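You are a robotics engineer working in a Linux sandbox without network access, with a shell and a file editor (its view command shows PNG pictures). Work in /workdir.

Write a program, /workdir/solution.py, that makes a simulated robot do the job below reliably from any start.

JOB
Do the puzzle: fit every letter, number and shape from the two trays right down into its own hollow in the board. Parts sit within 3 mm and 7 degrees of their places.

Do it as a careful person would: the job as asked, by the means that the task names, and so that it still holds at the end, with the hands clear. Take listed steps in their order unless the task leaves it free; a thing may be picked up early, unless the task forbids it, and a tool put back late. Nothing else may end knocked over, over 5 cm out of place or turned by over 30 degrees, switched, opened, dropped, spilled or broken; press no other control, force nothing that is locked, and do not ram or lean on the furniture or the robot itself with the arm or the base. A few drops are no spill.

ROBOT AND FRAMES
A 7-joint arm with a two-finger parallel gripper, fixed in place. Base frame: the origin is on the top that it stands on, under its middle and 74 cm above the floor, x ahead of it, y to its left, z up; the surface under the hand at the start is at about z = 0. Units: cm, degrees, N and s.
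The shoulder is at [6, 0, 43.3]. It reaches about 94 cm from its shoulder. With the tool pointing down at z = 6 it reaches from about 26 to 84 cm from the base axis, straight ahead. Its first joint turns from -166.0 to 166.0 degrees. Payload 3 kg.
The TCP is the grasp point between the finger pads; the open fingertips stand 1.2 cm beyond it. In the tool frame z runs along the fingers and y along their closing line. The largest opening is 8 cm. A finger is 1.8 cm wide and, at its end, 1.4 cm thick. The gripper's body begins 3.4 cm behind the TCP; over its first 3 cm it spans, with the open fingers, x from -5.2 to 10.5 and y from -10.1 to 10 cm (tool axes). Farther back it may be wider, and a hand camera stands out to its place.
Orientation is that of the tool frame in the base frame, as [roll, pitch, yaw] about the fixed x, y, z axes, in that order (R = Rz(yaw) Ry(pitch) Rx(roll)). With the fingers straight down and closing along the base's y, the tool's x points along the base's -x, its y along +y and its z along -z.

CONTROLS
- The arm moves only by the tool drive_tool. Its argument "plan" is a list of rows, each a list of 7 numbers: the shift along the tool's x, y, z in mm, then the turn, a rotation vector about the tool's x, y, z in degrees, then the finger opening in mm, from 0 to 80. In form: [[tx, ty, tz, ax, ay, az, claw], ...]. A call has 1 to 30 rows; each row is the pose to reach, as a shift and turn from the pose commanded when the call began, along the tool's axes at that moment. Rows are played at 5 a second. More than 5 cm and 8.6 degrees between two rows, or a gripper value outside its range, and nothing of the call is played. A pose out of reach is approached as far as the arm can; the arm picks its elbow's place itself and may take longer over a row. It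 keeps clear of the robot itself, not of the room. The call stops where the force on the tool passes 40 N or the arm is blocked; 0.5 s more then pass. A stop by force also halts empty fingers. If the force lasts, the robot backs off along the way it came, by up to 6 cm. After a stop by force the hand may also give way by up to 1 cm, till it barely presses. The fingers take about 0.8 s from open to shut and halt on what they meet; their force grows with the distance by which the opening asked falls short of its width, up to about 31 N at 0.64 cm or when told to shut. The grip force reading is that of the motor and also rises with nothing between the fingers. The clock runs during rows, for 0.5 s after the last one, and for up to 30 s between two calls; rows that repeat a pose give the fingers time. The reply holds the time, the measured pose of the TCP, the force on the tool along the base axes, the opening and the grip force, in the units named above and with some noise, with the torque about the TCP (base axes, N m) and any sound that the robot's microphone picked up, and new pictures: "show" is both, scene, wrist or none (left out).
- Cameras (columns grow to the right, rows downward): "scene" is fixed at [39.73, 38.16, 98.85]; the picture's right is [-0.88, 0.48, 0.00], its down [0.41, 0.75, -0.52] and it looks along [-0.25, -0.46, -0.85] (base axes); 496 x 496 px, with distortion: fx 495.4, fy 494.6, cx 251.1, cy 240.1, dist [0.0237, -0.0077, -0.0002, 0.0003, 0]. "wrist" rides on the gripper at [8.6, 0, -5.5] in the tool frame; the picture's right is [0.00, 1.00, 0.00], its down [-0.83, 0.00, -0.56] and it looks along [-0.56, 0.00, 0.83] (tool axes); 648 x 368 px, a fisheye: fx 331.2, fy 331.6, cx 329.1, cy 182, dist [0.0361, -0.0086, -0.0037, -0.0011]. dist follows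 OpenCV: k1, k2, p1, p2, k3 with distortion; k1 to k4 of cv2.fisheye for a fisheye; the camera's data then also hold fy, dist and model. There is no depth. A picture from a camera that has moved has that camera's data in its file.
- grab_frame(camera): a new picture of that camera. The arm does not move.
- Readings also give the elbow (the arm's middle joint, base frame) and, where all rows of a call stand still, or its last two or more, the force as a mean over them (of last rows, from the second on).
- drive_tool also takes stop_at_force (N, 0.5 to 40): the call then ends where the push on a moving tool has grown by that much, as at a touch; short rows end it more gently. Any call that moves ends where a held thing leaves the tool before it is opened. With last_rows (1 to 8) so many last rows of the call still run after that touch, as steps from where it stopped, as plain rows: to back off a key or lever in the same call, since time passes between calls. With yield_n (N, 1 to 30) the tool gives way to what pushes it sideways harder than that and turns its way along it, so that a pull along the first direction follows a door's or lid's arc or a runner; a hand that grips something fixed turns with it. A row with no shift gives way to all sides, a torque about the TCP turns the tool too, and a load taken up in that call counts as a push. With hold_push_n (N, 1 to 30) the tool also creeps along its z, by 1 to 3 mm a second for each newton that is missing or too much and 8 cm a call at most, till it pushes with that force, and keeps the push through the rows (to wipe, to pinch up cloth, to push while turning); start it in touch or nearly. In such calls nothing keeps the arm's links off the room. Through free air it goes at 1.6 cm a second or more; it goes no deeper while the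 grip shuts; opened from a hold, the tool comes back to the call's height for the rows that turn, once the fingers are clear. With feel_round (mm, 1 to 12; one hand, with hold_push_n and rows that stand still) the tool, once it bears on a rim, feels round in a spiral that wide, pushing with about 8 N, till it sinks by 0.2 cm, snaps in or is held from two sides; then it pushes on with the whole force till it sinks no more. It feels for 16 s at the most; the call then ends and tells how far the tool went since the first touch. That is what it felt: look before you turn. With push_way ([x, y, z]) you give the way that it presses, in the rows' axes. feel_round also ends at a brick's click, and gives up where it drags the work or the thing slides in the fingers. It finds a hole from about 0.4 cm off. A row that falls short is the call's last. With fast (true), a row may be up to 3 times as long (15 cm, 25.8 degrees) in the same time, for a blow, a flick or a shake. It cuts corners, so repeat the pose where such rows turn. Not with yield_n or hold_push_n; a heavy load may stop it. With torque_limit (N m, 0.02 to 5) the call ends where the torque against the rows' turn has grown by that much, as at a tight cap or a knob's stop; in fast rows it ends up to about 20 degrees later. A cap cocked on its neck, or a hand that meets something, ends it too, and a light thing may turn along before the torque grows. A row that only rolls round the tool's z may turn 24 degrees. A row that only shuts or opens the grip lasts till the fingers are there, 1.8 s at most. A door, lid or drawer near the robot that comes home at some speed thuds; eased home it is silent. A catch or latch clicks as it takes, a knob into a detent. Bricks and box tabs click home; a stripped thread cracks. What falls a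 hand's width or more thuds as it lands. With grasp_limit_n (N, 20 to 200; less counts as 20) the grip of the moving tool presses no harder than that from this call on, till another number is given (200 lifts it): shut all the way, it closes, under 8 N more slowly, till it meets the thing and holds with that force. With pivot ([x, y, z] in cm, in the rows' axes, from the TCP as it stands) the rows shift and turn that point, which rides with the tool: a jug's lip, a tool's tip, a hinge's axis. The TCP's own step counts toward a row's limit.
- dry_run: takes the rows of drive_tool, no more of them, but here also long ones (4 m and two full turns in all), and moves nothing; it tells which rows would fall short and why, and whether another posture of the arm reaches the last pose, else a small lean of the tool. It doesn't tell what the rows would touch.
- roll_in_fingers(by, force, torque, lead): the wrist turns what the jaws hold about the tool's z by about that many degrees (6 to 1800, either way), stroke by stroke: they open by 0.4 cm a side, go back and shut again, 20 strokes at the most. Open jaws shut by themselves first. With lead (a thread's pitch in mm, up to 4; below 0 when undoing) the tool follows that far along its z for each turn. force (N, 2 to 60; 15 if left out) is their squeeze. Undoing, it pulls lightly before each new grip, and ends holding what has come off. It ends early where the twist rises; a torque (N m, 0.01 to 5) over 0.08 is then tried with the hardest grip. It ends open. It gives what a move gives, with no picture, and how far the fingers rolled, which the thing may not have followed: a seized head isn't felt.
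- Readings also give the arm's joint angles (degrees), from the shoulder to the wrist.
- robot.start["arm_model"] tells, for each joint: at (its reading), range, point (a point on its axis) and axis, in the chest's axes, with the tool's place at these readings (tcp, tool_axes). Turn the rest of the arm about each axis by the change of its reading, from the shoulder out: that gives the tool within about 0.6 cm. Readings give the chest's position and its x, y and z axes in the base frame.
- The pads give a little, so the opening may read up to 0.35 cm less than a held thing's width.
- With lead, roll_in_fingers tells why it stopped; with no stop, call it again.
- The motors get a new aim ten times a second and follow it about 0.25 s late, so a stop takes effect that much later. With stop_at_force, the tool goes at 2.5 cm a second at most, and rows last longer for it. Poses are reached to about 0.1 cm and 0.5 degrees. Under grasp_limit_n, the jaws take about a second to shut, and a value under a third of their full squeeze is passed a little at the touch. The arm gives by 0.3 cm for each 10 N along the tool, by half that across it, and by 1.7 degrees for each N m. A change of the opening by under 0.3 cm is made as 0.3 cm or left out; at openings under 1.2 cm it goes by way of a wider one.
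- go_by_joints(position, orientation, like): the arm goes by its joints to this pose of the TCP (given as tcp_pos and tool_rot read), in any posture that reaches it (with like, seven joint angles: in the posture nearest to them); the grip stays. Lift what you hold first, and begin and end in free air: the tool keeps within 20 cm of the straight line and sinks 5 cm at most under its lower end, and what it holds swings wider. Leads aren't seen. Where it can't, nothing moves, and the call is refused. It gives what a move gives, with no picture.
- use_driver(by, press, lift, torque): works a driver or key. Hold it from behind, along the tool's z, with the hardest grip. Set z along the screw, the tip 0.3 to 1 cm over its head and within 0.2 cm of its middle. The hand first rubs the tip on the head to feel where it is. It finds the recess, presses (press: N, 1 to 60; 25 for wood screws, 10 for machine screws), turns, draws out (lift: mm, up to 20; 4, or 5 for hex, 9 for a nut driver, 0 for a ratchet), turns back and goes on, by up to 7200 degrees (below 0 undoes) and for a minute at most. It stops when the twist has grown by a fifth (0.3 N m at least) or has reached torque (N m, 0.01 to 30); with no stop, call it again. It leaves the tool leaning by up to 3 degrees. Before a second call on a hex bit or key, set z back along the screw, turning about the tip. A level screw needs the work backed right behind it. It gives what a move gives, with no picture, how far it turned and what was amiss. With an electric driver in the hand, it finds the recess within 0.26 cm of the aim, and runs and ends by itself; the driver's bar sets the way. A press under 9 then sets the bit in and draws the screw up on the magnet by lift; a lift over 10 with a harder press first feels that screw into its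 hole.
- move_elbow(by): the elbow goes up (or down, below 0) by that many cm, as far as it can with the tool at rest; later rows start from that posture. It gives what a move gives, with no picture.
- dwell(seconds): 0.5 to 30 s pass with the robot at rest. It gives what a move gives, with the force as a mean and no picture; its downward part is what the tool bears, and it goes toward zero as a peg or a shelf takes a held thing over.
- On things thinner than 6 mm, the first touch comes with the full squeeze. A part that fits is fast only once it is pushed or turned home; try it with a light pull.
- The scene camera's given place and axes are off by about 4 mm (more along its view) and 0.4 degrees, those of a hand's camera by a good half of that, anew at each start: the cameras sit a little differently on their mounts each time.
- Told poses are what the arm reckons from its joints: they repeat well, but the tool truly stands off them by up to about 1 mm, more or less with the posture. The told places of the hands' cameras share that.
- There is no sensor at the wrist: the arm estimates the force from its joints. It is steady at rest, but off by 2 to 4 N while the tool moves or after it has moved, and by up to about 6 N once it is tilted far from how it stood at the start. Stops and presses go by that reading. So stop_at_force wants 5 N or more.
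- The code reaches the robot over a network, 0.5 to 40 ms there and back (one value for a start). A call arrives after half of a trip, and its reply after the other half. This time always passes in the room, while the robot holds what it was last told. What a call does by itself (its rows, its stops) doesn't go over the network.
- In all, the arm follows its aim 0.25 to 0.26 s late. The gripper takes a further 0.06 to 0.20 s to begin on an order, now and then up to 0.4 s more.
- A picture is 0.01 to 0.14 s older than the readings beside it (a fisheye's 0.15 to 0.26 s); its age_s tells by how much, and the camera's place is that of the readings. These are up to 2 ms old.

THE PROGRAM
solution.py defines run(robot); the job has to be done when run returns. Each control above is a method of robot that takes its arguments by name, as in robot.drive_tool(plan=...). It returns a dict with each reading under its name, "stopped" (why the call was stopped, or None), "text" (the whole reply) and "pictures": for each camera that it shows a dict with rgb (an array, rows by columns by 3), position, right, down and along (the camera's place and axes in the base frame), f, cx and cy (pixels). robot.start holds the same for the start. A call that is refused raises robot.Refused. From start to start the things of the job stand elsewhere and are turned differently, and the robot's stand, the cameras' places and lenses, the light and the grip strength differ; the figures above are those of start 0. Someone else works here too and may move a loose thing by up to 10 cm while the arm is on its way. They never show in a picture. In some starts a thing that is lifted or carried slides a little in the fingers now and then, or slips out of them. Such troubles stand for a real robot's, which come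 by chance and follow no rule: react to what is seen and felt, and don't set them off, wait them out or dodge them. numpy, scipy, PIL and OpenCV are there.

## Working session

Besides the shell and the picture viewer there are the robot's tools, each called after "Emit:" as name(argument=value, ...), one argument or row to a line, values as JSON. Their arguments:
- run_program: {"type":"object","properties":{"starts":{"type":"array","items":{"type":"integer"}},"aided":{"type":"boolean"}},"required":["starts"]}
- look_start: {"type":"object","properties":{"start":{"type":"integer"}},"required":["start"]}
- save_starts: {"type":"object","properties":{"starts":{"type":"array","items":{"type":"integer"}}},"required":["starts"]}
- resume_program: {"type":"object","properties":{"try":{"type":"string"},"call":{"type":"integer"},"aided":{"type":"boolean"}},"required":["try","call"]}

Start 0 reads:
clock: 0.0
tcp_pos: [18.99, -52.05, 25.3]
tool_rot: [-180.0, 0.0, -179.9]
force: [0.0, 0.0, 0.0]
wrist_torque: [0.0, 0.0, 0.0]
gripper_width: 8.0
grasp_force: 0.1
joint angles: [-75.2, 13.6, -0.8, 130.1, 0.3, 36.3, -76.3]
elbow: [9.81, -15.0, 72.09]
chest position: [0.01, 0.02, 43.3]
chest axes: [[1.0, 0.0004, 0.0], [-0.0004, 1.0, 0.0], [0.0, 0.0, 1.0]]
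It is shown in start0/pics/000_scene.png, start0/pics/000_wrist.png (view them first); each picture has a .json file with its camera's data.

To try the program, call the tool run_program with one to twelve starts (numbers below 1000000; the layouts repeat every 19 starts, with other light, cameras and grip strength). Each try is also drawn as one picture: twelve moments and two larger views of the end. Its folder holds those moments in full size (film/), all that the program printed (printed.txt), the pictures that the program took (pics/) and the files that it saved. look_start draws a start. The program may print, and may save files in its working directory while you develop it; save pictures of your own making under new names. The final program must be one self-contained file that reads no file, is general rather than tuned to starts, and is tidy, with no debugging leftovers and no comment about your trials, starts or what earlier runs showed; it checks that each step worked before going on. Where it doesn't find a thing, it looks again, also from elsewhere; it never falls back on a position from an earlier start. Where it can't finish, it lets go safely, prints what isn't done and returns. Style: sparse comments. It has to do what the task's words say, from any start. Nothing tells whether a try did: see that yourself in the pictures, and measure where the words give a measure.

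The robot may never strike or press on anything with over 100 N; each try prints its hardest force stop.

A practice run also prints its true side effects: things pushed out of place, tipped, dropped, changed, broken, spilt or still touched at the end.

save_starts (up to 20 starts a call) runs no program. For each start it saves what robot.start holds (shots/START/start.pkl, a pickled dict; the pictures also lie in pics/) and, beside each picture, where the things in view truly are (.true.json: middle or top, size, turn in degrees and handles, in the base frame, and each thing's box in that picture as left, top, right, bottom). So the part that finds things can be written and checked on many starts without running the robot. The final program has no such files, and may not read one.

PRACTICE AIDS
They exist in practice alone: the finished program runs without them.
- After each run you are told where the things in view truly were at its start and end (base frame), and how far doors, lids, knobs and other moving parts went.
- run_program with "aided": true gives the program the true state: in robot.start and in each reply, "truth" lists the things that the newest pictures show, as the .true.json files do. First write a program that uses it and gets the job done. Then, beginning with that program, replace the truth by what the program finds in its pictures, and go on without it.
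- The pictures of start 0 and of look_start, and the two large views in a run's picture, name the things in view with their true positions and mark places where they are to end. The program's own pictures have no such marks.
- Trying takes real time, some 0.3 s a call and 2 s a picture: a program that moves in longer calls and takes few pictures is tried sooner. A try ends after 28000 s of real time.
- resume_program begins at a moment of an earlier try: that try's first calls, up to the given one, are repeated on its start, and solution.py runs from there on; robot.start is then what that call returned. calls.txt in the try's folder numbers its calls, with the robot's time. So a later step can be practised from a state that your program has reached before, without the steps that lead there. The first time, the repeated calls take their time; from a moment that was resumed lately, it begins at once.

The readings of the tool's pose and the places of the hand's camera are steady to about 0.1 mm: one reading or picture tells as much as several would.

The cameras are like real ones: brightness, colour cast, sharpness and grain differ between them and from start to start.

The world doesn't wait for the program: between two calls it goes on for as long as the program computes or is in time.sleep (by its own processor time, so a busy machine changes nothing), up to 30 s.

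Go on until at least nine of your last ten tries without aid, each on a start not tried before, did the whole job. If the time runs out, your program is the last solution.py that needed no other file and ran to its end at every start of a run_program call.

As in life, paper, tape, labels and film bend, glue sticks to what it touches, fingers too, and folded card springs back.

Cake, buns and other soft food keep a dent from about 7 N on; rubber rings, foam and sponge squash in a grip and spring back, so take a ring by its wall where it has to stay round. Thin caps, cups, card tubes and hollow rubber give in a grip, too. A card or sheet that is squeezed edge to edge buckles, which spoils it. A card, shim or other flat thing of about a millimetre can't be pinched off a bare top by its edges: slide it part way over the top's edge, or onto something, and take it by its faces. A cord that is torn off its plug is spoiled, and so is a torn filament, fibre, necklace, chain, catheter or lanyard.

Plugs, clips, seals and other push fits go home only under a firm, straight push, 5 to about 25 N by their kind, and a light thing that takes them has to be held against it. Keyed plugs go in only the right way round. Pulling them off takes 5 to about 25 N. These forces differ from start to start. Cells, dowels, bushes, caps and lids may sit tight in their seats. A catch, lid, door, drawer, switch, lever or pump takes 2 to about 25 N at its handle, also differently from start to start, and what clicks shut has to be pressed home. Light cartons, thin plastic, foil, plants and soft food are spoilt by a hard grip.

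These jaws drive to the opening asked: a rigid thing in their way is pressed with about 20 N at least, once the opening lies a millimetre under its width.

```bash
cd /workdir; ls -laR . | head -50; cat start0/pics/*.json; nproc; free -g; python3 -c "import cv2, scipy, numpy, sys; print(cv2.__version__, scipy.__version__, numpy.__version__, sys.version)"
```

```text
.:
total 16
drwxr-xr-x  4 agent agent 4096 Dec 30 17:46 .
drwxr-xr-x 22 root  root  4096 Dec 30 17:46 ..
drwxr-xr-x  2 agent agent 4096 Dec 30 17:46 pics
drwxr-xr-x  3 agent agent 4096 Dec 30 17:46 start0

./pics:
total 8
drwxr-xr-x 2 agent agent 4096 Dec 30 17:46 .
drwxr-xr-x 4 agent agent 4096 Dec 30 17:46 ..

./start0:
total 12
drwxr-xr-x 3 agent agent 4096 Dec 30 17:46 .
drwxr-xr-x 4 agent agent 4096 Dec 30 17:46 ..
drwxr-xr-x 2 agent agent 4096 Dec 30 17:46 pics

./start0/pics:
total 696
drwxr-xr-x 2 agent agent   4096 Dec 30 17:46 .
drwxr-xr-x 3 agent agent   4096 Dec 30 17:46 ..
-rw-r--r-- 1 agent agent    272 Jan  1  1970 000_scene.json
-rw-r--r-- 1 agent agent 381421 Jan  1  1970 000_scene.png
-rw-r--r-- 1 agent agent    271 Jan  1  1970 000_wrist.json
-rw-r--r-- 1 agent agent 310819 Jan  1  1970 000_wrist.png
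{"position": [39.73, 38.16, 98.85], "right": [-0.8788, 0.4772, 0.0], "down": [0.4072, 0.75, -0.5213], "along": [-0.2487, -0.4581, -0.8534], "f": 495.4, "cx": 251.1, "cy": 240.1, "fy": 494.6, "dist": [0.0237, -0.0077, -0.0002, 0.0003, 0], "model": "radial", "age_s": 0.046}{"position": [10.46, -52.02, 30.8], "right": [0.0007, 1.0, -0.0007], "down": [0.8272, -0.0002, 0.5619], "along": [0.5619, -0.001, -0.8272], "f": 331.2, "cx": 329.1, "cy": 182.0, "fy": 331.6, "dist": [0.0361, -0.0086, -0.0037, -0.0011], "model": "fisheye", "age_s": 0.153}2
               total        used        free      shared  buff/cache   available
Mem:               3           0           3           0           0           3
Swap:              0           0           0
4.12.0 1.16.1 2.3.5 3.13.15 (main, Aug  5 2026, 12:25:43) [GCC 15.3.0]
```

View /workdir/start0/pics/000_scene.png

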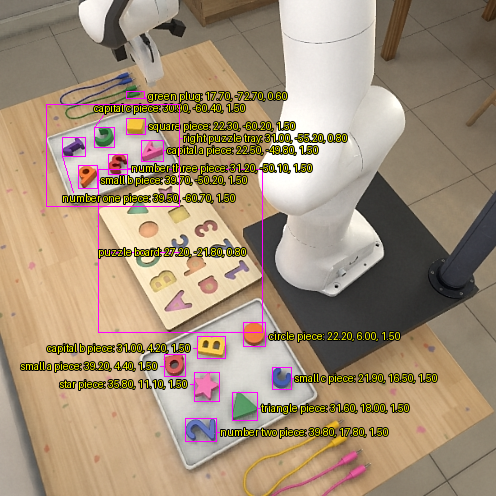

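View /workdir/start0/pics/000_wrist.png

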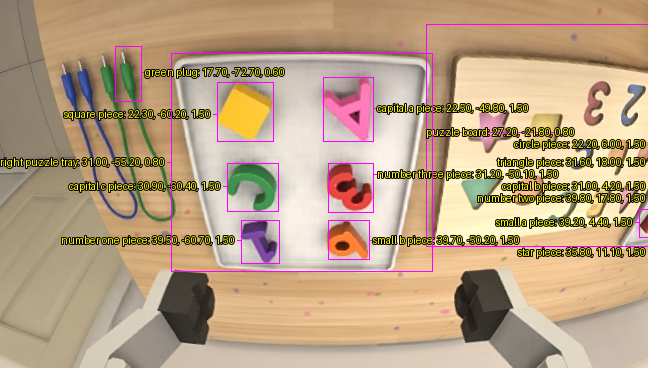

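Emit:
save_starts(
  starts=[0,1,2,3,4,5,6,7,8,9,10,11,12,13,14,15,16,17,18],
)

```text
shots/0: start.pkl, pics/000_scene.true.json, pics/000_wrist.true.json
shots/1: start.pkl, pics/000_scene.true.json, pics/000_wrist.true.json
shots/2: start.pkl, pics/000_scene.true.json, pics/000_wrist.true.json
shots/3: start.pkl, pics/000_scene.true.json, pics/000_wrist.true.json
shots/4: start.pkl, pics/000_scene.true.json, pics/000_wrist.true.json
shots/5: start.pkl, pics/000_scene.true.json, pics/000_wrist.true.json
shots/6: start.pkl, pics/000_scene.true.json, pics/000_wrist.true.json
shots/7: start.pkl, pics/000_scene.true.json, pics/000_wrist.true.json
shots/8: start.pkl, pics/000_scene.true.json, pics/000_wrist.true.json
shots/9: start.pkl, pics/000_scene.true.json, pics/000_wrist.true.json
shots/10: start.pkl, pics/000_scene.true.json, pics/000_wrist.true.json
shots/11: start.pkl, pics/000_scene.true.json, pics/000_wrist.true.json
shots/12: start.pkl, pics/000_scene.true.json, pics/000_wrist.true.json
shots/13: start.pkl, pics/000_scene.true.json, pics/000_wrist.true.json
shots/14: start.pkl, pics/000_scene.true.json, pics/000_wrist.true.json
shots/15: start.pkl, pics/000_scene.true.json, pics/000_wrist.true.json
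shots/16: start.pkl, pics/000_scene.true.json, pics/000_wrist.true.json
shots/17: start.pkl, pics/000_scene.true.json, pics/000_wrist.true.json
shots/18: start.pkl, pics/000_scene.true.json, pics/000_wrist.true.json
```

```bash
cd /workdir; ls shots/0 shots/0/pics; python3 -c "
import pickle,json
d=pickle.load(open('shots/0/start.pkl','rb'))
for k,v in d.items():
    if k=='pictures':
        for c,p in v.items(): print(c,{a:(b if a!='rgb' else b.shape) for a,b in p.items()})
    else: print(k,':',v)
"; cat shots/0/pics/000_scene.true.json; echo; cat shots/0/pics/000_wrist.true.json
```

```text
shots/0:
pics
start.pkl

shots/0/pics:
000_scene.json
000_scene.png
000_scene.true.json
000_wrist.json
000_wrist.png
000_wrist.true.json
stopped : None
text : clock: 0.0
tcp_pos: [18.99, -52.05, 25.3]
tool_rot: [-180.0, 0.0, -179.9]
force: [0.0, 0.0, 0.0]
wrist_torque: [0.0, 0.0, 0.0]
gripper_width: 8.0
grasp_force: 0.1
joint angles: [-75.2, 13.6, -0.8, 130.1, 0.3, 36.3, -76.3]
elbow: [9.81, -15.0, 72.09]
chest position: [0.01, 0.02, 43.3]
chest axes: [[1.0, 0.0004, 0.0], [-0.0004, 1.0, 0.0], [0.0, 0.0, 1.0]]
clock : 0.0
tcp_pos : [18.99, -52.05, 25.3]
tool_rot : [-180.0, 0.0, -179.9]
force : [0.0, 0.0, 0.0]
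wrist_torque : [0.0, 0.0, 0.0]
gripper_width : 8.0
grasp_force : 0.1
joint angles : [-75.2, 13.6, -0.8, 130.1, 0.3, 36.3, -76.3]
elbow : [9.81, -15.0, 72.09]
chest position : [0.01, 0.02, 43.3]
chest axes : [[1.0, 0.0004, 0.0], [-0.0004, 1.0, 0.0], [0.0, 0.0, 1.0]]
scene {'position': array([39.73, 38.16, 98.85]), 'right': array([-0.8788,  0.4772,  0.    ]), 'down': array([ 0.4072,  0.75  , -0.5213]), 'along': array([-0.2487, -0.4581, -0.8534]), 'f': 495.4, 'cx': 251.1, 'cy': 240.1, 'fy': 494.6, 'dist': array([ 0.0237, -0.0077, -0.0002,  0.0003,  0.    ]), 'model': 'radial', 'age_s': 0.046, 'rgb': (496, 496, 3)}
wrist {'position': array([ 10.46, -52.02,  30.8 ]), 'right': array([ 7.e-04,  1.e+00, -7.e-04]), 'down': array([ 8.272e-01, -2.000e-04,  5.619e-01]), 'along': array([ 0.5619, -0.001 , -0.8272]), 'f': 331.2, 'cx': 329.1, 'cy': 182.0, 'fy': 331.6, 'dist': array([ 0.0361, -0.0086, -0.0037, -0.0011]), 'model': 'fisheye', 'age_s': 0.153, 'rgb': (368, 648, 3)}
arm_model : {'at': [-75.23, 13.6, -0.78, 130.1, 0.33, 36.29, -76.32], 'range': [[-164.0, 164.0], [-99.0, 99.0], [-164.0, 164.0], [6.0, 174.0], [-164.0, 164.0], [-33.0, 179.0], [-209.0, 119.0]], 'point': [[6.0, 0.0, 0.0], [6.0, 0.0, 0.0], [7.89, -7.19, 30.72], [9.83, -14.97, 28.78], [16.86, -43.5, 2.72], [16.86, -43.5, 2.72], [18.96, -52.05, -7.98]], 'axis': [[0.0, 0.0, 1.0], [0.967, 0.2549, 0.0], [0.0599, -0.2274, 0.972], [0.9703, 0.2421, -0.0032], [0.1408, -0.5751, -0.8059], [0.9714, 0.2376, 0.0002], [0.0002, -0.0001, -1.0]], 'slides': [False, False, False, False, False, False, False], 'tcp': [18.96, -52.05, -17.98], 'tool_axes': [[-1.0, -0.0011, -0.0002], [-0.0011, 1.0, -0.0001], [0.0002, -0.0001, -1.0]]}
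{"time_s": 0.0, "things": [{"name": "puzzle board", "centre": [27.2, -21.8, 0.8], "size": [36.0, 23.6, 1.6], "yaw": -86.0, "tilt": 0, "foot_top_z": [0.0, 1.6], "box": [98, 169, 262, 332]}, {"name": "capital a piece", "centre": [22.5, -49.8, 1.5], "size": [4.6, 5.4, 2.0], "yaw": -67.0, "tilt": 0, "foot_top_z": [0.5, 2.5], "box": [141, 140, 163, 161]}, {"name": "capital b piece", "centre": [31.0, 4.2, 1.5], "size": [3.8, 5.4, 2.0], "yaw": -128.0, "tilt": 0, "foot_top_z": [0.5, 2.5], "box": [197, 336, 225, 358]}, {"name": "capital c piece", "centre": [30.9, -60.4, 1.5], "size": [4.2, 5.4, 2.0], "yaw": -39.0, "tilt": 0, "foot_top_z": [0.5, 2.5], "box": [94, 127, 114, 147]}, {"name": "small a piece", "centre": [39.2, 4.4, 1.5], "size": [3.8, 3.8, 2.0], "yaw": -107.0, "tilt": 0, "foot_top_z": [0.5, 2.5], "box": [164, 354, 185, 376]}, {"name": "small b piece", "centre": [39.7, -50.2, 1.5], "size": [3.8, 5.4, 2.0], "yaw": -58.0, "tilt": 0, "foot_top_z": [0.5, 2.5], "box": [78, 165, 97, 188]}, {"name": "small c piece", "centre": [21.9, 16.5, 1.5], "size": [3.2, 3.8, 2.0], "yaw": -148.0, "tilt": 0, "foot_top_z": [0.5, 2.5], "box": [272, 367, 291, 389]}, {"name": "number one piece", "centre": [39.5, -60.7, 1.5], "size": [3.2, 5.4, 2.0], "yaw": -76.0, "tilt": 0, "foot_top_z": [0.5, 2.5], "box": [62, 137, 85, 156]}, {"name": "number two piece", "centre": [39.8, 17.8, 1.5], "size": [3.6, 5.4, 2.0], "yaw": -117.0, "tilt": 0, "foot_top_z": [0.5, 2.5], "box": [185, 418, 216, 441]}, {"name": "number three piece", "centre": [31.2, -50.1, 1.5], "size": [3.4, 5.4, 2.0], "yaw": -47.0, "tilt": 0, "foot_top_z": [0.5, 2.5], "box": [108, 154, 127, 174]}, {"name": "circle piece", "centre": [22.2, 6.0, 1.5], "size": [4.4, 4.4, 2.0], "yaw": -90.0, "tilt": 0, "foot_top_z": [0.5, 2.5], "box": [243, 322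, 265, 346]}, {"name": "triangle piece", "centre": [31.6, 18.0, 1.5], "size": [5.0, 4.4, 2.0], "yaw": -69.0, "tilt": 0, "foot_top_z": [0.5, 2.5], "box": [232, 392, 257, 420]}, {"name": "square piece", "centre": [22.3, -60.2, 1.5], "size": [4.0, 4.0, 2.0], "yaw": -122.0, "tilt": 0, "foot_top_z": [0.5, 2.5], "box": [126, 118, 145, 134]}, {"name": "star piece", "centre": [35.8, 11.1, 1.5], "size": [5.0, 4.7, 2.0], "yaw": -78.0, "tilt": 0, "foot_top_z": [0.5, 2.5], "box": [194, 372, 219, 401]}, {"name": "right puzzle tray", "centre": [31.0, -55.2, 0.8], "size": [24.0, 28.0, 1.5], "yaw": -91.0, "tilt": 0, "foot_top_z": [0.0, 1.5], "box": [46, 104, 179, 206]}, {"name": "green plug", "centre": [17.7, -72.7, 0.6], "size": [1.2, 1.2, 5.2], "yaw": -90.0, "tilt": 90, "foot_top_z": [0.0, 1.2], "box": [126, 91, 144, 98]}]}
{"time_s": 0.0, "things": [{"name": "puzzle board", "centre": [27.2, -21.8, 0.8], "size": [36.0, 23.6, 1.6], "yaw": -86.0, "tilt": 0, "foot_top_z": [0.0, 1.6], "box": [426, 24, 690, 246]}, {"name": "capital a piece", "centre": [22.5, -49.8, 1.5], "size": [4.6, 5.4, 2.0], "yaw": -67.0, "tilt": 0, "foot_top_z": [0.5, 2.5], "box": [323, 77, 373, 141]}, {"name": "capital b piece", "centre": [31.0, 4.2, 1.5], "size": [3.8, 5.4, 2.0], "yaw": -128.0, "tilt": 0, "foot_top_z": [0.5, 2.5], "box": [658, 167, 685, 203]}, {"name": "capital c piece", "centre": [30.9, -60.4, 1.5], "size": [4.2, 5.4, 2.0], "yaw": -39.0, "tilt": 0, "foot_top_z": [0.5, 2.5], "box": [227, 163, 278, 211]}, {"name": "small a piece", "centre": [39.2, 4.4, 1.5], "size": [3.8, 3.8, 2.0], "yaw": -107.0, "tilt": 0, "foot_top_z": [0.5, 2.5], "box": [639, 209, 662, 237]}, {"name": "small b piece", "centre": [39.7, -50.2, 1.5], "size": [3.8, 5.4, 2.0], "yaw": -58.0, "tilt": 0, "foot_top_z": [0.5, 2.5], "box":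 [328, 220, 369, 259]}, {"name": "small c piece", "centre": [21.9, 16.5, 1.5], "size": [3.2, 3.8, 2.0], "yaw": -148.0, "tilt": 0, "foot_top_z": [0.5, 2.5]}, {"name": "number one piece", "centre": [39.5, -60.7, 1.5], "size": [3.2, 5.4, 2.0], "yaw": -76.0, "tilt": 0, "foot_top_z": [0.5, 2.5], "box": [241, 220, 279, 263]}, {"name": "number two piece", "centre": [39.8, 17.8, 1.5], "size": [3.6, 5.4, 2.0], "yaw": -117.0, "tilt": 0, "foot_top_z": [0.5, 2.5], "box": [672, 205, 695, 235]}, {"name": "number three piece", "centre": [31.2, -50.1, 1.5], "size": [3.4, 5.4, 2.0], "yaw": -47.0, "tilt": 0, "foot_top_z": [0.5, 2.5], "box": [328, 163, 373, 212]}, {"name": "circle piece", "centre": [22.2, 6.0, 1.5], "size": [4.4, 4.4, 2.0], "yaw": -90.0, "tilt": 0, "foot_top_z": [0.5, 2.5], "box": [684, 120, 708, 155]}, {"name": "triangle piece", "centre": [31.6, 18.0, 1.5], "size": [5.0, 4.4, 2.0], "yaw": -69.0, "tilt": 0, "foot_top_z": [0.5, 2.5], "box": [695, 171, 713, 199]}, {"name": "square piece", "centre": [22.3, -60.2, 1.5], "size": [4.0, 4.0, 2.0], "yaw": -122.0, "tilt": 0, "foot_top_z": [0.5, 2.5], "box": [217, 82, 273, 141]}, {"name": "star piece", "centre": [35.8, 11.1, 1.5], "size": [5.0, 4.7, 2.0], "yaw": -78.0, "tilt": 0, "foot_top_z": [0.5, 2.5], "box": [666, 191, 689, 221]}, {"name": "right puzzle tray", "centre": [31.0, -55.2, 0.8], "size": [24.0, 28.0, 1.5], "yaw": -91.0, "tilt": 0, "foot_top_z": [0.0, 1.5], "box": [171, 53, 432, 271]}, {"name": "green plug", "centre": [17.7, -72.7, 0.6], "size": [1.2, 1.2, 5.2], "yaw": -90.0, "tilt": 90, "foot_top_z": [0.0, 1.2], "box": [115, 46, 141, 101]}]}
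```

```bash
cd /workdir; mkdir -p dev; python3 -c "
import pickle,json,numpy as np,cv2
ims=[];ws=[]
for s in range(19):
    d=pickle.load(open(f'shots/{s}/start.pkl','rb'))
    a=d['pictures']['scene']['rgb'].copy(); print(s,a.shape,d['pictures']['wrist']['rgb'].shape,d['tcp_pos'],d['tool_rot'],d['pictures']['scene']['position'], d['pictures']['scene']['f'],d['pictures']['wrist']['f'])
    a=cv2.resize(a,(496,496)); cv2.putText(a,str(s),(5,25),0,1,(255,0,0),2); ims.append(a)
    w=cv2.resize(d['pictures']['wrist']['rgb'],(648,368)); cv2.putText(w,str(s),(5,25),0,1,(255,0,0),2); ws.append(w)
ims.append(ims[0]*0)
for j in range(2):
    m=np.vstack([np.hstack(ims[i:i+4]) for i in range(j*12,min(20,j*12+12),4)])
    cv2.imwrite(f'dev/scenes{j}.png',m[...,::-1])
ws+= [ws[0]*0]*2
for j in range(2):
    m=np.vstack([np.hstack(ws[i:i+3]) for i in range(j*12,min(21,j*12+12),3)])
    cv2.imwrite(f'dev/wrists{j}.png',m[...,::-1])
"
```

```text
0 (496, 496, 3) (368, 648, 3) [18.99, -52.05, 25.3] [-180.0, 0.0, -179.9] [39.73 38.16 98.85] 495.4 331.2
1 (496, 496, 3) (368, 648, 3) [38.85, -31.98, 28.88] [179.9, 0.0, -180.0] [ 32.11  90.87 119.55] 611.1 331.2
2 (496, 496, 3) (368, 648, 3) [45.61, 32.41, 29.37] [180.0, 0.0, -180.0] [ 5.05 68.04 88.06] 470.3 331.2
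3 (496, 496, 3) (368, 648, 3) [44.47, -19.55, 31.37] [180.0, 0.1, 180.0] [74.5  57.06 71.97] 488.4 331.2
4 (496, 496, 3) (368, 648, 3) [48.2, -5.81, 27.31] [-180.0, 0.1, -179.9] [42.27 73.27 82.73] 559.1 331.2
5 (496, 496, 3) (368, 648, 3) [47.57, -9.39, 30.42] [180.0, 0.0, 180.0] [28.28 84.45 70.07] 473.8 331.2
6 (496, 496, 3) (368, 648, 3) [13.46, -38.37, 27.96] [-180.0, 0.0, -180.0] [96.94 36.72 66.91] 482.6 331.2
7 (496, 496, 3) (368, 648, 3) [55.73, -5.29, 25.62] [-180.0, 0.0, 180.0] [-12.02 -68.53  79.54] 479.8 331.2
8 (496, 496, 3) (368, 648, 3) [31.69, 28.06, 34.67] [-180.0, 0.0, 180.0] [ 30.78 -43.31  95.01] 501.1 331.2
9 (496, 496, 3) (368, 648, 3) [7.3, -47.57, 28.27] [179.9, 0.0, -179.9] [42.85 88.2  98.89] 682.8 331.2
10 (496, 496, 3) (368, 648, 3) [35.65, -23.94, 34.78] [180.0, 0.0, -180.0] [80.6  26.66 90.11] 422.4 331.2
11 (496, 496, 3) (368, 648, 3) [47.69, -9.0, 28.89] [-180.0, 0.1, 180.0] [-22.77 -64.47  67.46] 569.2 331.2
12 (496, 496, 3) (368, 648, 3) [50.35, -0.02, 32.66] [-180.0, 0.0, 180.0] [-11.39 -58.86  82.85] 507.8 331.2
13 (496, 496, 3) (368, 648, 3) [24.05, -41.15, 30.55] [180.0, 0.0, 180.0] [ 96.63  44.79 116.24] 583.5 331.2
14 (496, 496, 3) (368, 648, 3) [35.9, -31.04, 24.44] [-180.0, 0.0, -180.0] [50.35 83.89 64.44] 508.0 331.2
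15 (496, 496, 3) (368, 648, 3) [48.26, 5.66, 28.16] [-180.0, 0.1, 179.8] [ -8.39 -68.1   80.33] 494.8 331.2
16 (496, 496, 3) (368, 648, 3) [27.55, -42.74, 31.82] [-180.0, 0.0, -180.0] [82.07 45.99 75.77] 462.9 331.2
17 (496, 496, 3) (368, 648, 3) [18.13, -45.0, 25.34] [-180.0, 0.0, -180.0] [-31.73 -53.58  73.11] 513.3 331.2
18 (496, 496, 3) (368, 648, 3) [23.79, -45.61, 24.53] [180.0, 0.0, -180.0] [80.5  55.8  65.65] 491.9 331.2
```

View /workdir/dev/scenes0.png

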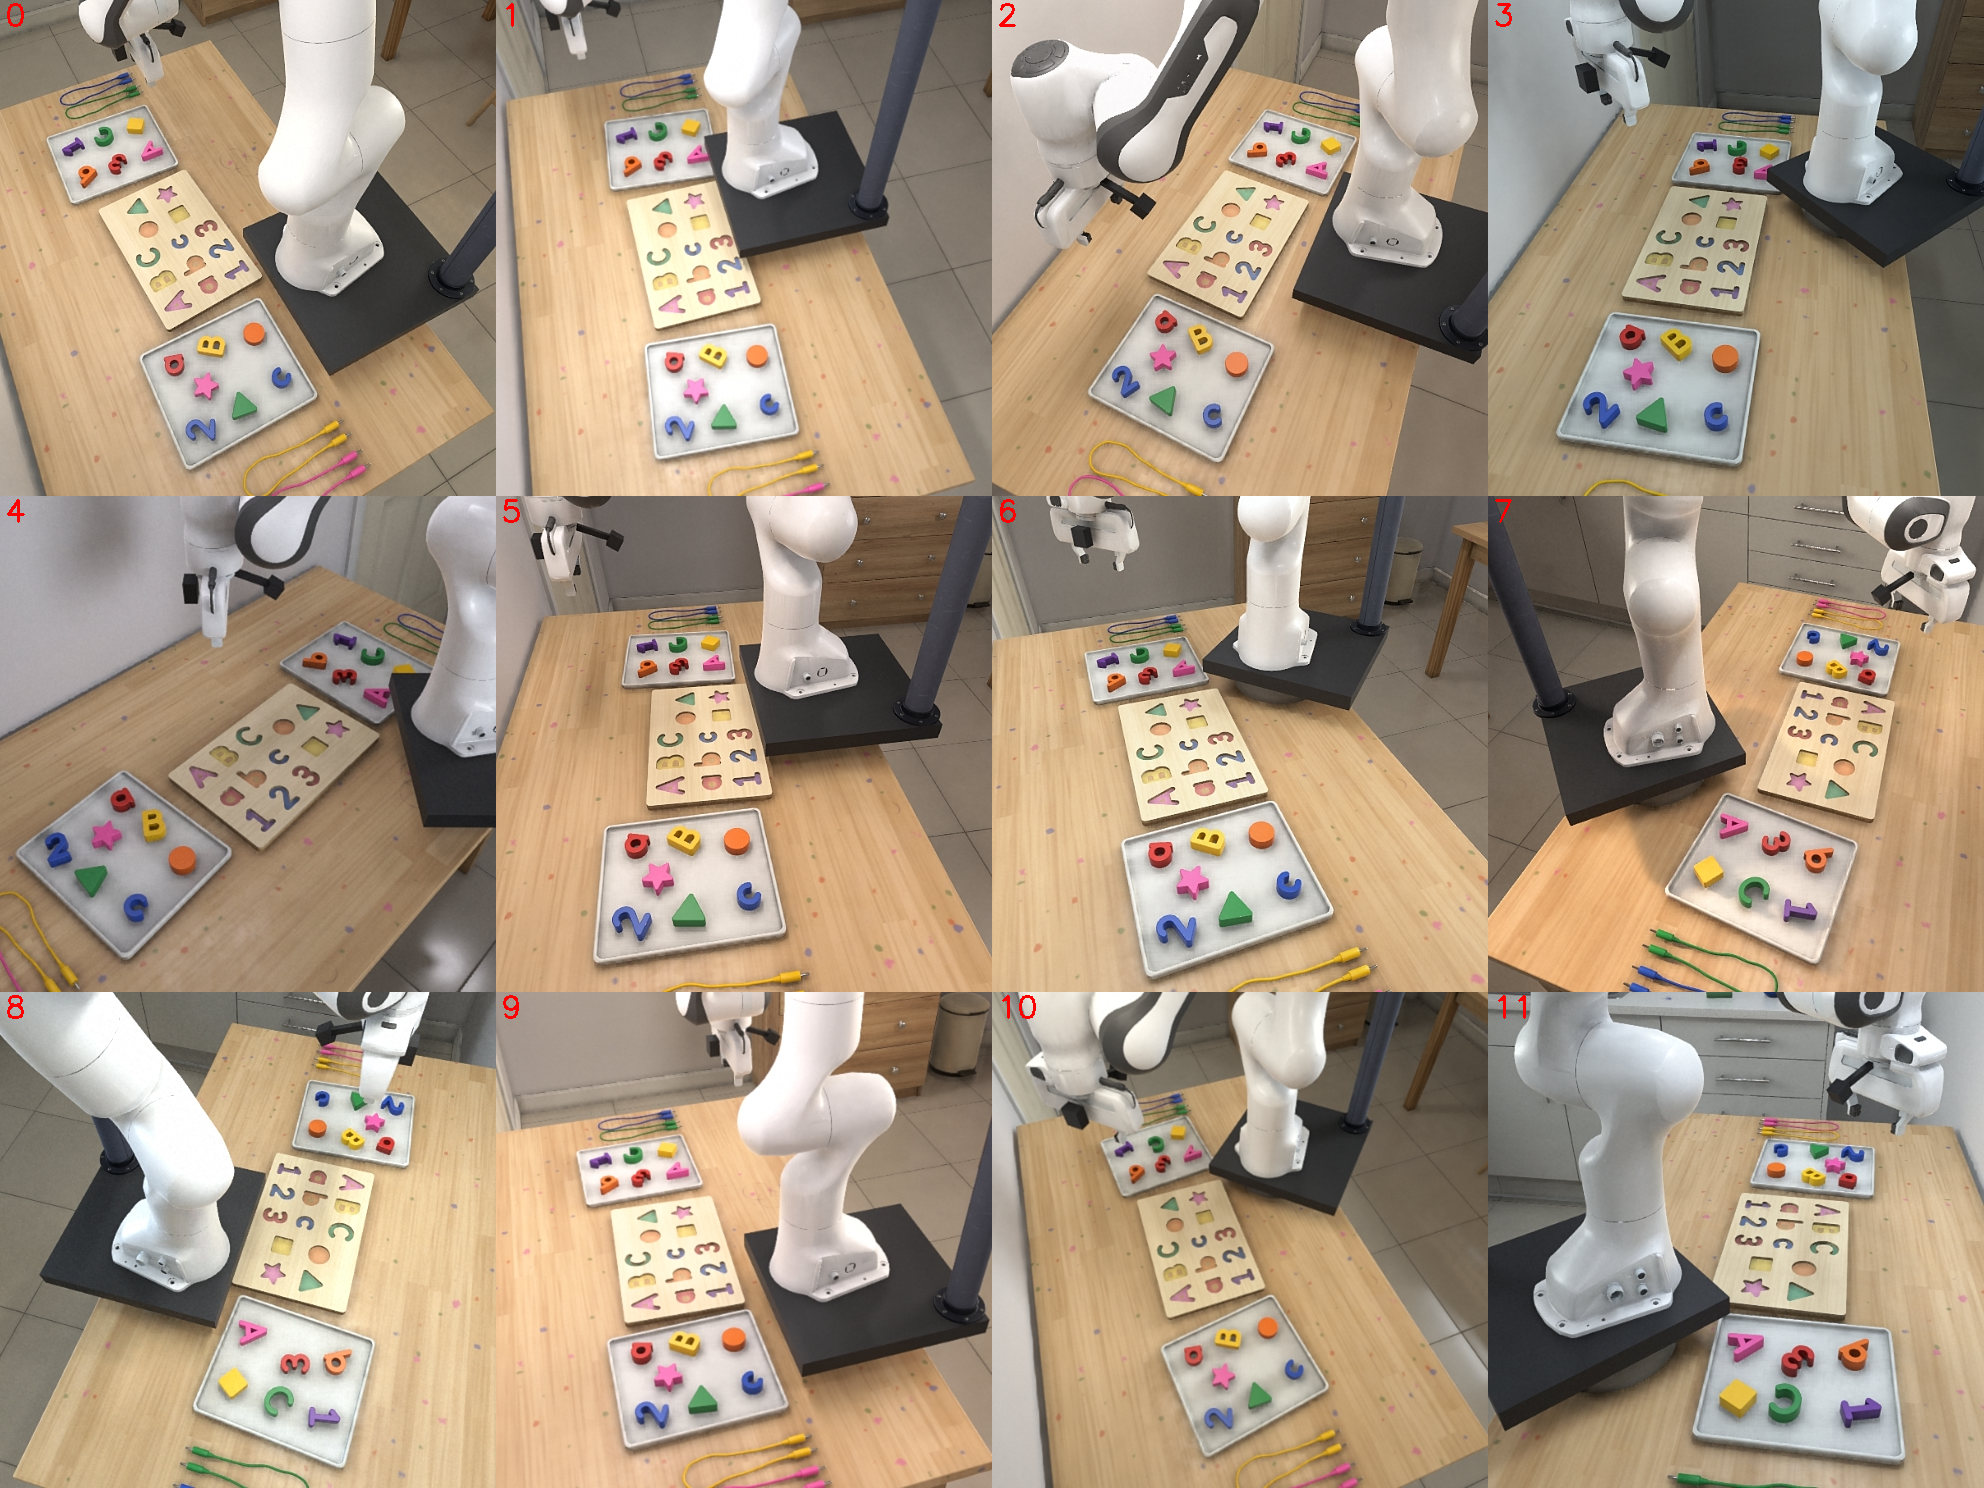

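View /workdir/dev/wrists0.png

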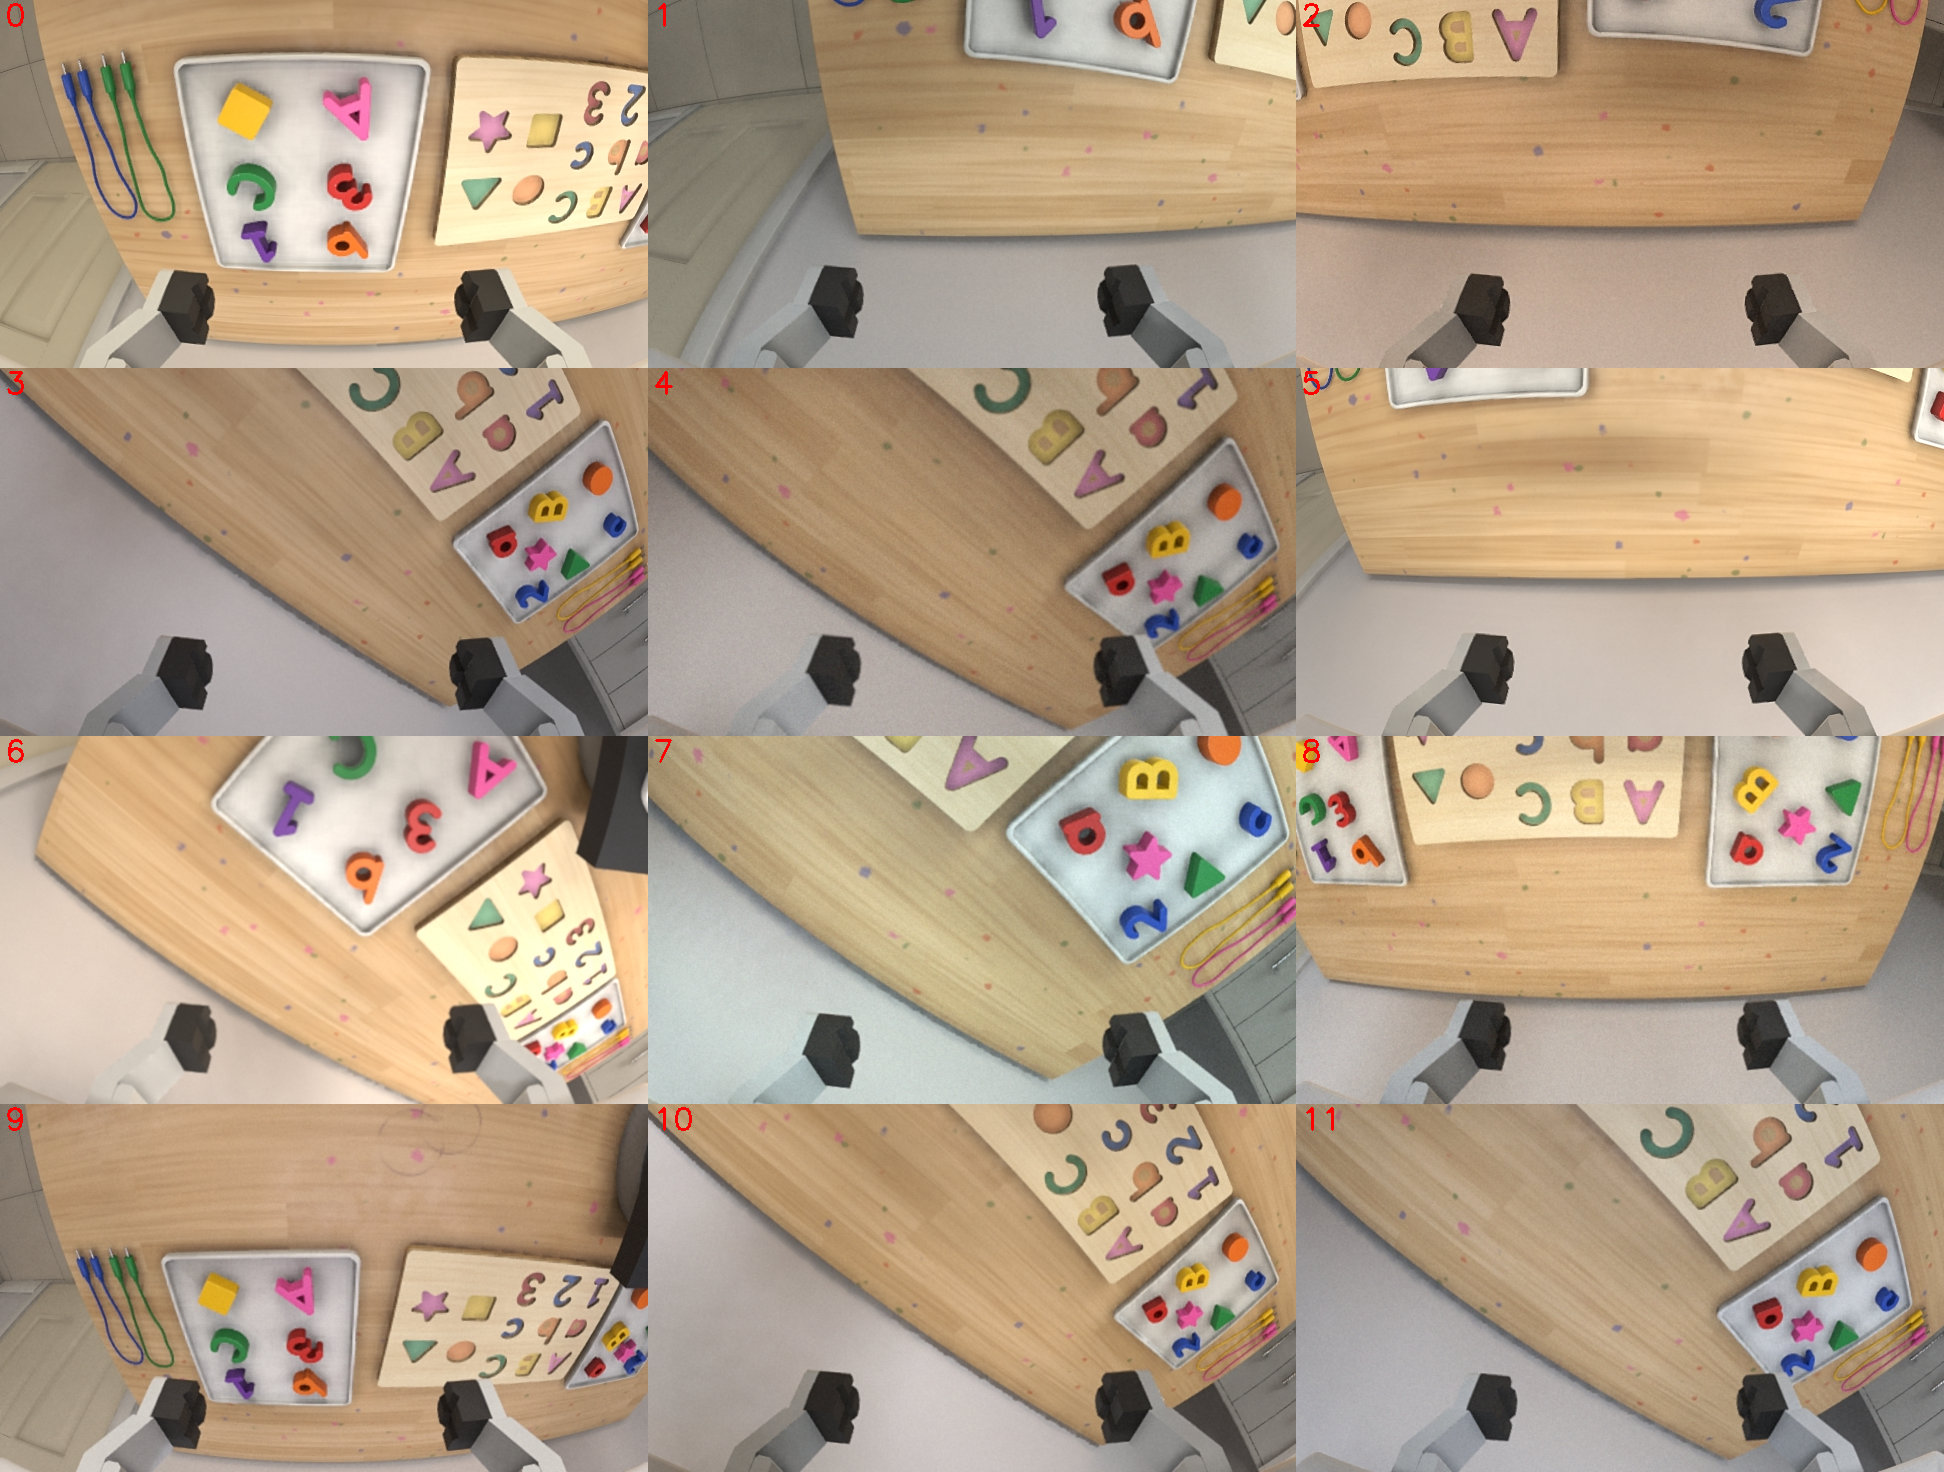

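View /workdir/dev/scenes1.png

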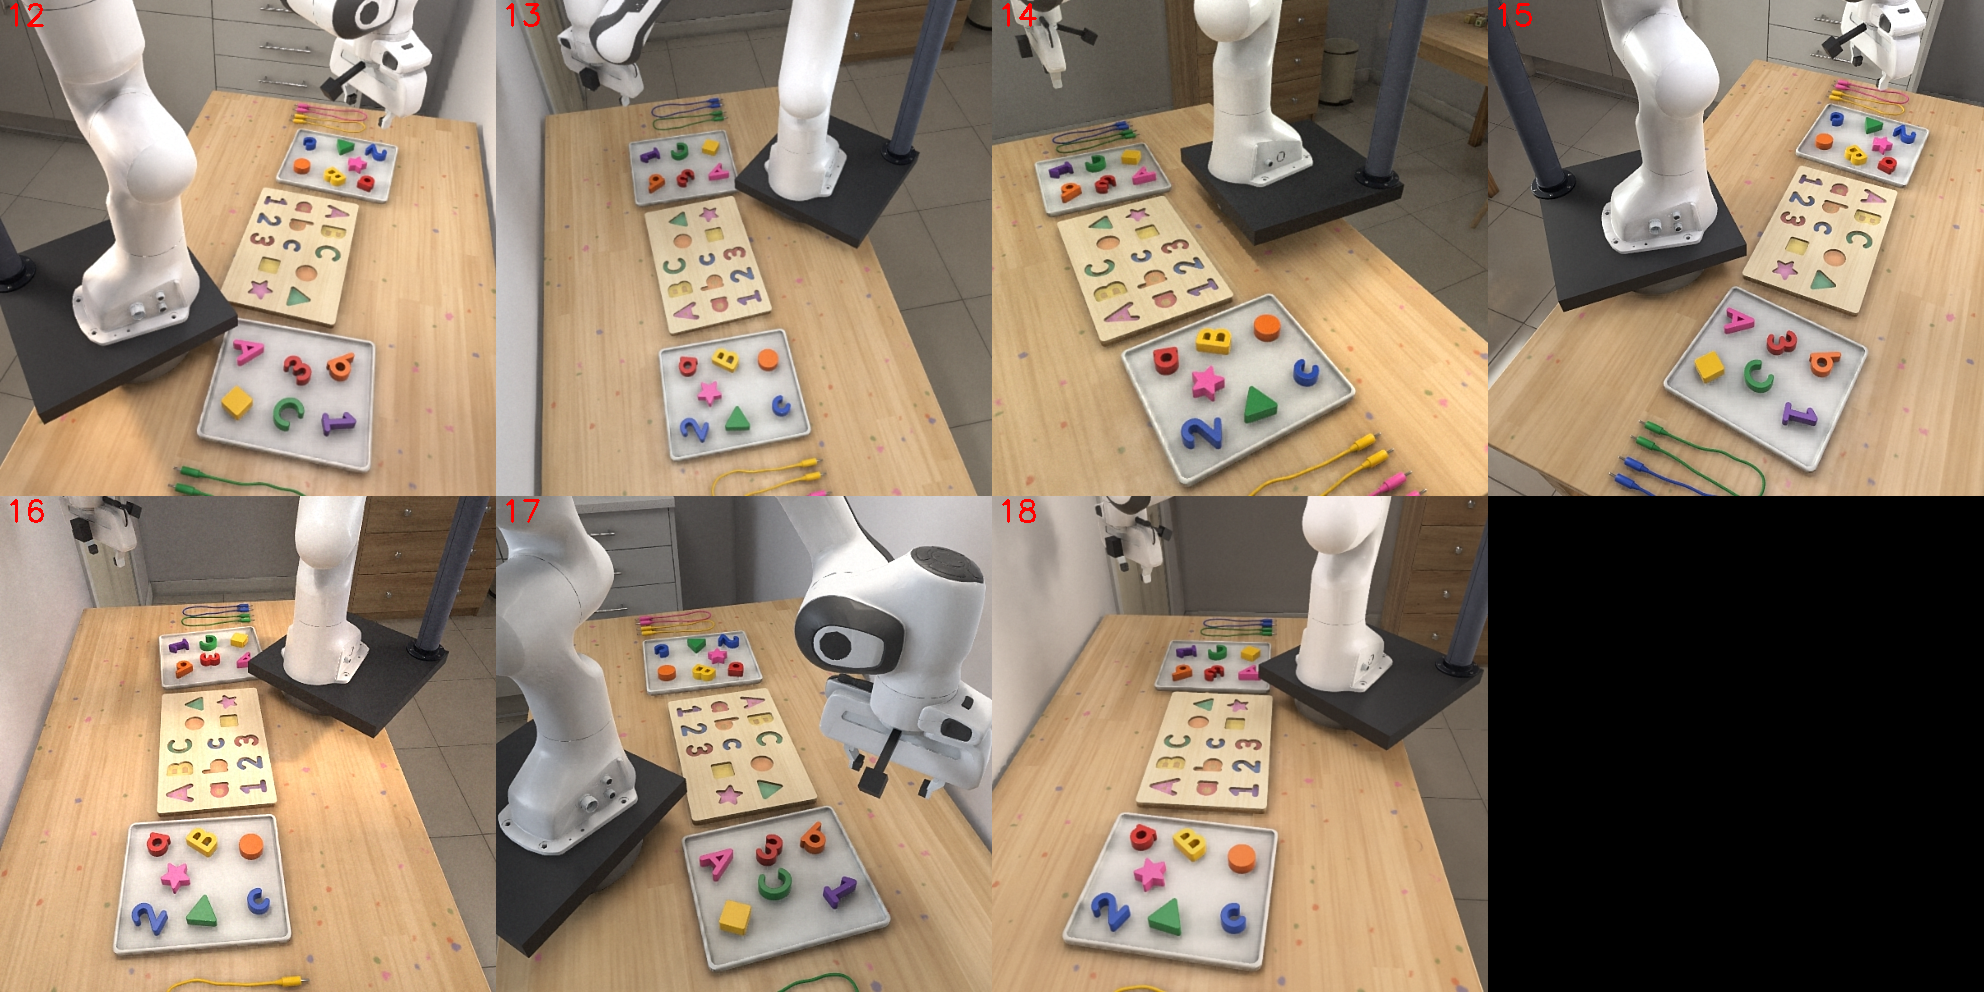

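```bash
cd /workdir; python3 -c "
import pickle,json,numpy as np
names=set()
for s in range(19):
    T={}
    for c in ('scene','wrist'):
        for t in json.load(open(f'shots/{s}/pics/000_{c}.true.json'))['things']: T[t['name']]=t
    names|=set(T)
    d=pickle.load(open(f'shots/{s}/start.pkl','rb'))
    b=T['puzzle board']
    r=[np.hypot(*t['centre'][:2]) for n,t in T.items() if 'piece' in n]
    print(s,'chest',d['chest position'],'board',b['centre'],b['yaw'],b['size'],[ (n[:5],T[n]['centre'][:2],T[n]['yaw']) for n in T if 'tray' in n],len(r),'r %.0f %.0f'%(min(r),max(r)))
    print('    ',[int((t['yaw']-b['yaw']+180)%360-180) for n,t in T.items() if 'piece' in n], d['joint angles'])
print(names)
"
```

```text
0 chest [0.01, 0.02, 43.3] board [27.2, -21.8, 0.8] -86.0 [36.0, 23.6, 1.6] [('right', [31.0, -55.2], -91.0)] 13 r 23 72
     [19, -42, 47, -21, 28, -62, 10, -31, 39, -4, 17, -36, 8] [-75.2, 13.6, -0.8, 130.1, 0.3, 36.3, -76.3]
1 chest [-0.01, 0.01, 43.3] board [24.3, 12.7, 0.8] -89.0 [36.0, 23.6, 1.6] [('right', [25.0, -20.5], -94.0)] 13 r 22 63
     [19, -44, 47, -23, 28, -64, 10, -33, 39, -6, 15, -36, 6] [-43.9, -1.8, -0.4, 144.5, 0.0, 37.3, -44.3]
2 chest [-0.0, -0.01, 43.3] board [33.6, 8.3, 0.8] -94.0 [36.0, 23.6, 1.6] [('left ', [29.1, 41.2], -92.0)] 13 r 30 61
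     [24, -36, 52, -15, 33, -56, 15, -25, 44, 2, 23, -31, 14] [38.6, 5.5, 0.7, 134.1, -0.1, 40.4, 39.4]
3 chest [-0.01, -0.0, 43.33] board [34.6, -9.8, 0.8] -136.0 [36.0, 23.6, 1.6] [] 13 r 23 70
     [24, -37, 52, -16, 33, -57, 15, -26, 87, 1, 22, -31, 13] [-26.8, -9.3, -0.2, 148.7, -0.1, 40.6, -26.9]
4 chest [0.01, 0.01, 43.29] board [37.5, 1.3, 0.8] -132.0 [36.0, 23.6, 1.6] [('left ', [63.7, 23.0], -130.0), ('right', [18.4, -25.5], -135.0)] 13 r 22 78
     [21, -36, 49, -15, 30, -56, 12, -25, 41, 2, 23, -34, 14] [41.6, -7.1, -50.8, 151.0, -9.8, 33.9, -0.8]
5 chest [0.01, 0.0, 43.3] board [25.2, 8.2, 0.8] -92.0 [36.0, 23.6, 1.6] [('right', [29.2, -24.6], -93.0)] 13 r 28 62
     [23, -36, 51, -15, 32, -56, 14, -25, 43, 2, 23, -32, 14] [17.1, -10.3, -30.6, 149.8, -8.2, 39.4, -6.8]
6 chest [-0.01, -0.02, 43.3] board [33.5, -6.9, 0.8] -136.0 [36.0, 23.6, 1.6] [('right', [11.3, -32.5], -135.0)] 13 r 24 70
     [25, -37, 53, -16, 34, -57, 16, -26, 45, 1, 22, -30, 13] [-78.8, -11.1, -0.2, 157.2, -0.1, 33.9, -78.9]
7 chest [0.01, 0.01, 43.31] board [36.9, -10.9, 0.8] -134.0 [36.0, 23.6, 1.6] [('left ', [56.4, 15.2], -136.0)] 13 r 24 69
     [18, -40, 46, -19, 27, -60, 9, -29, 38, -2, 19, -37, 10] [-17.1, 8.4, 10.8, 137.3, -2.8, 34.4, -4.0]
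8 chest [-0.01, 0.0, 43.3] board [25.6, 16.9, 0.8] -90.0 [36.0, 23.6, 1.6] [('left ', [30.2, 50.6], -87.0)] 13 r 23 70
     [20, -35, 48, -14, 29, -55, 11, -24, -164, 3, 24, -35, 15] [44.6, -22.4, 3.0, 155.5, 1.6, 46.8, 46.3]
9 chest [0.01, -0.02, 43.31] board [28.2, -21.1, 0.8] -93.0 [36.0, 23.6, 1.6] [('right', [30.2, -55.5], -90.0)] 13 r 23 72
     [27, -35, 55, -14, 36, -55, 18, -24, 47, 3, 24, -28, 15] [-88.2, 1.6, -0.3, 141.4, 0.0, 37.1, -88.5]
10 chest [-0.01, 0.02, 43.31] board [32.4, -7.9, 0.8] -137.0 [36.0, 23.6, 1.6] [('right', [9.5, -33.3], -130.0)] 13 r 25 69
     [31, -29, 103, -8, 40, -49, 22, -18, 51, 9, 30, -24, 21] [-39.2, -22.3, 0.3, 155.4, 0.1, 47.0, -38.9]
11 chest [-0.01, -0.0, 43.31] board [38.0, 0.4, 0.8] -137.0 [36.0, 23.6, 1.6] [('right', [18.4, -25.5], -135.0)] 13 r 22 79
     [26, -40, -100, -19, 35, -60, 17, -29, -132, -2, 19, -29, 10] [23.8, -8.4, -36.9, 150.4, -8.5, 36.6, -6.0]
12 chest [-0.02, -0.0, 43.31] board [37.6, 1.4, 0.8] -138.0 [36.0, 23.6, 1.6] [('left ', [65.5, 20.7], -140.0)] 13 r 22 78
     [28, -40, 56, -19, 37, -60, 19, -29, 147, -2, 19, -27, 10] [-0.7, -8.8, 0.7, 145.8, 0.1, 43.1, -0.1]
13 chest [0.01, -0.02, 43.29] board [33.8, -8.9, 0.8] -131.0 [36.0, 23.6, 1.6] [('right', [11.3, -32.5], -135.0)] 13 r 24 70
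     [20, -43, 48, -22, 29, -63, 11, -32, 40, -5, 16, -35, 7] [-65.7, -5.3, -0.7, 145.6, -0.1, 39.7, -66.2]
14 chest [-0.0, -0.0, 43.29] board [32.7, 8.5, 0.8] -91.0 [36.0, 23.6, 1.6] [('right', [30.7, -25.0], -94.0)] 13 r 30 61
     [21, -35, 49, -14, 30, -55, 12, -24, 41, 3, 24, -34, 15] [-45.7, 0.6, -0.4, 150.6, 0.0, 28.8, -46.1]
15 chest [-0.02, -0.0, 43.3] board [34.6, -8.7, 0.8] -135.0 [36.0, 23.6, 1.6] [('left ', [58.2, 15.1], -138.0)] 13 r 25 70
     [17, -41, 149, -20, 26, -61, 8, -30, 37, -3, 18, -38, 9] [5.0, -5.8, 2.7, 150.8, 0.5, 34.9, 7.4]
16 chest [-0.0, -0.01, 43.31] board [33.7, -6.8, 0.8] -133.0 [36.0, 23.6, 1.6] [('right', [9.7, -30.7], -129.0)] 13 r 22 70
     [28, -40, 56, -19, 37, -60, 19, -29, 177, -2, 19, -27, 10] [-63.2, -2.3, -0.1, 139.7, 0.0, 42.6, -63.2]
17 chest [0.02, -0.0, 43.32] board [34.2, -10.3, 0.8] -135.0 [36.0, 23.6, 1.6] [('right', [11.5, -33.2], -133.0)] 13 r 25 70
     [26, -40, -173, -19, 35, -60, 17, -29, 46, -2, 19, -29, 10] [-74.0, 4.1, -0.9, 143.9, 0.1, 32.0, -75.0]
18 chest [0.01, 0.0, 43.3] board [33.0, -7.1, 0.8] -136.0 [36.0, 23.6, 1.6] [('right', [11.8, -31.7], -135.0)] 13 r 24 70
     [25, -43, 53, -22, 34, -63, 16, -32, 45, -5, 16, -30, 7] [-67.9, 8.4, -0.8, 139.5, 0.2, 32.1, -68.9]
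{'capital b piece', 'yellow lead', 'triangle piece', 'left puzzle tray', 'small b piece', 'circle piece', 'number three piece', 'number one piece', 'square piece', 'star piece', 'right puzzle tray', 'green lead', 'green plug', 'number two piece', 'small a piece', 'capital a piece', 'small c piece', 'puzzle board', 'capital c piece'}
```

Emit:
look_start(
  start=4,
)

```text
clock: 0.0
tcp_pos: [48.2, -5.81, 27.31]
tool_rot: [-180.0, 0.1, -179.9]
force: [0.0, 0.0, 0.0]
wrist_torque: [0.0, 0.0, 0.0]
gripper_width: 8.0
grasp_force: 0.1
joint angles: [41.6, -7.1, -50.8, 151.0, -9.8, 33.9, -0.8]
elbow: [11.22, -3.9, 75.32]
chest position: [0.01, 0.01, 43.29]
chest axes: [[1.0, 0.0, 0.0], [0.0, 1.0, 0.0], [0.0, 0.0, 1.0]]
pictures: runs/002_start4/pics/000_scene.png, runs/002_start4/pics/000_wrist.png
```

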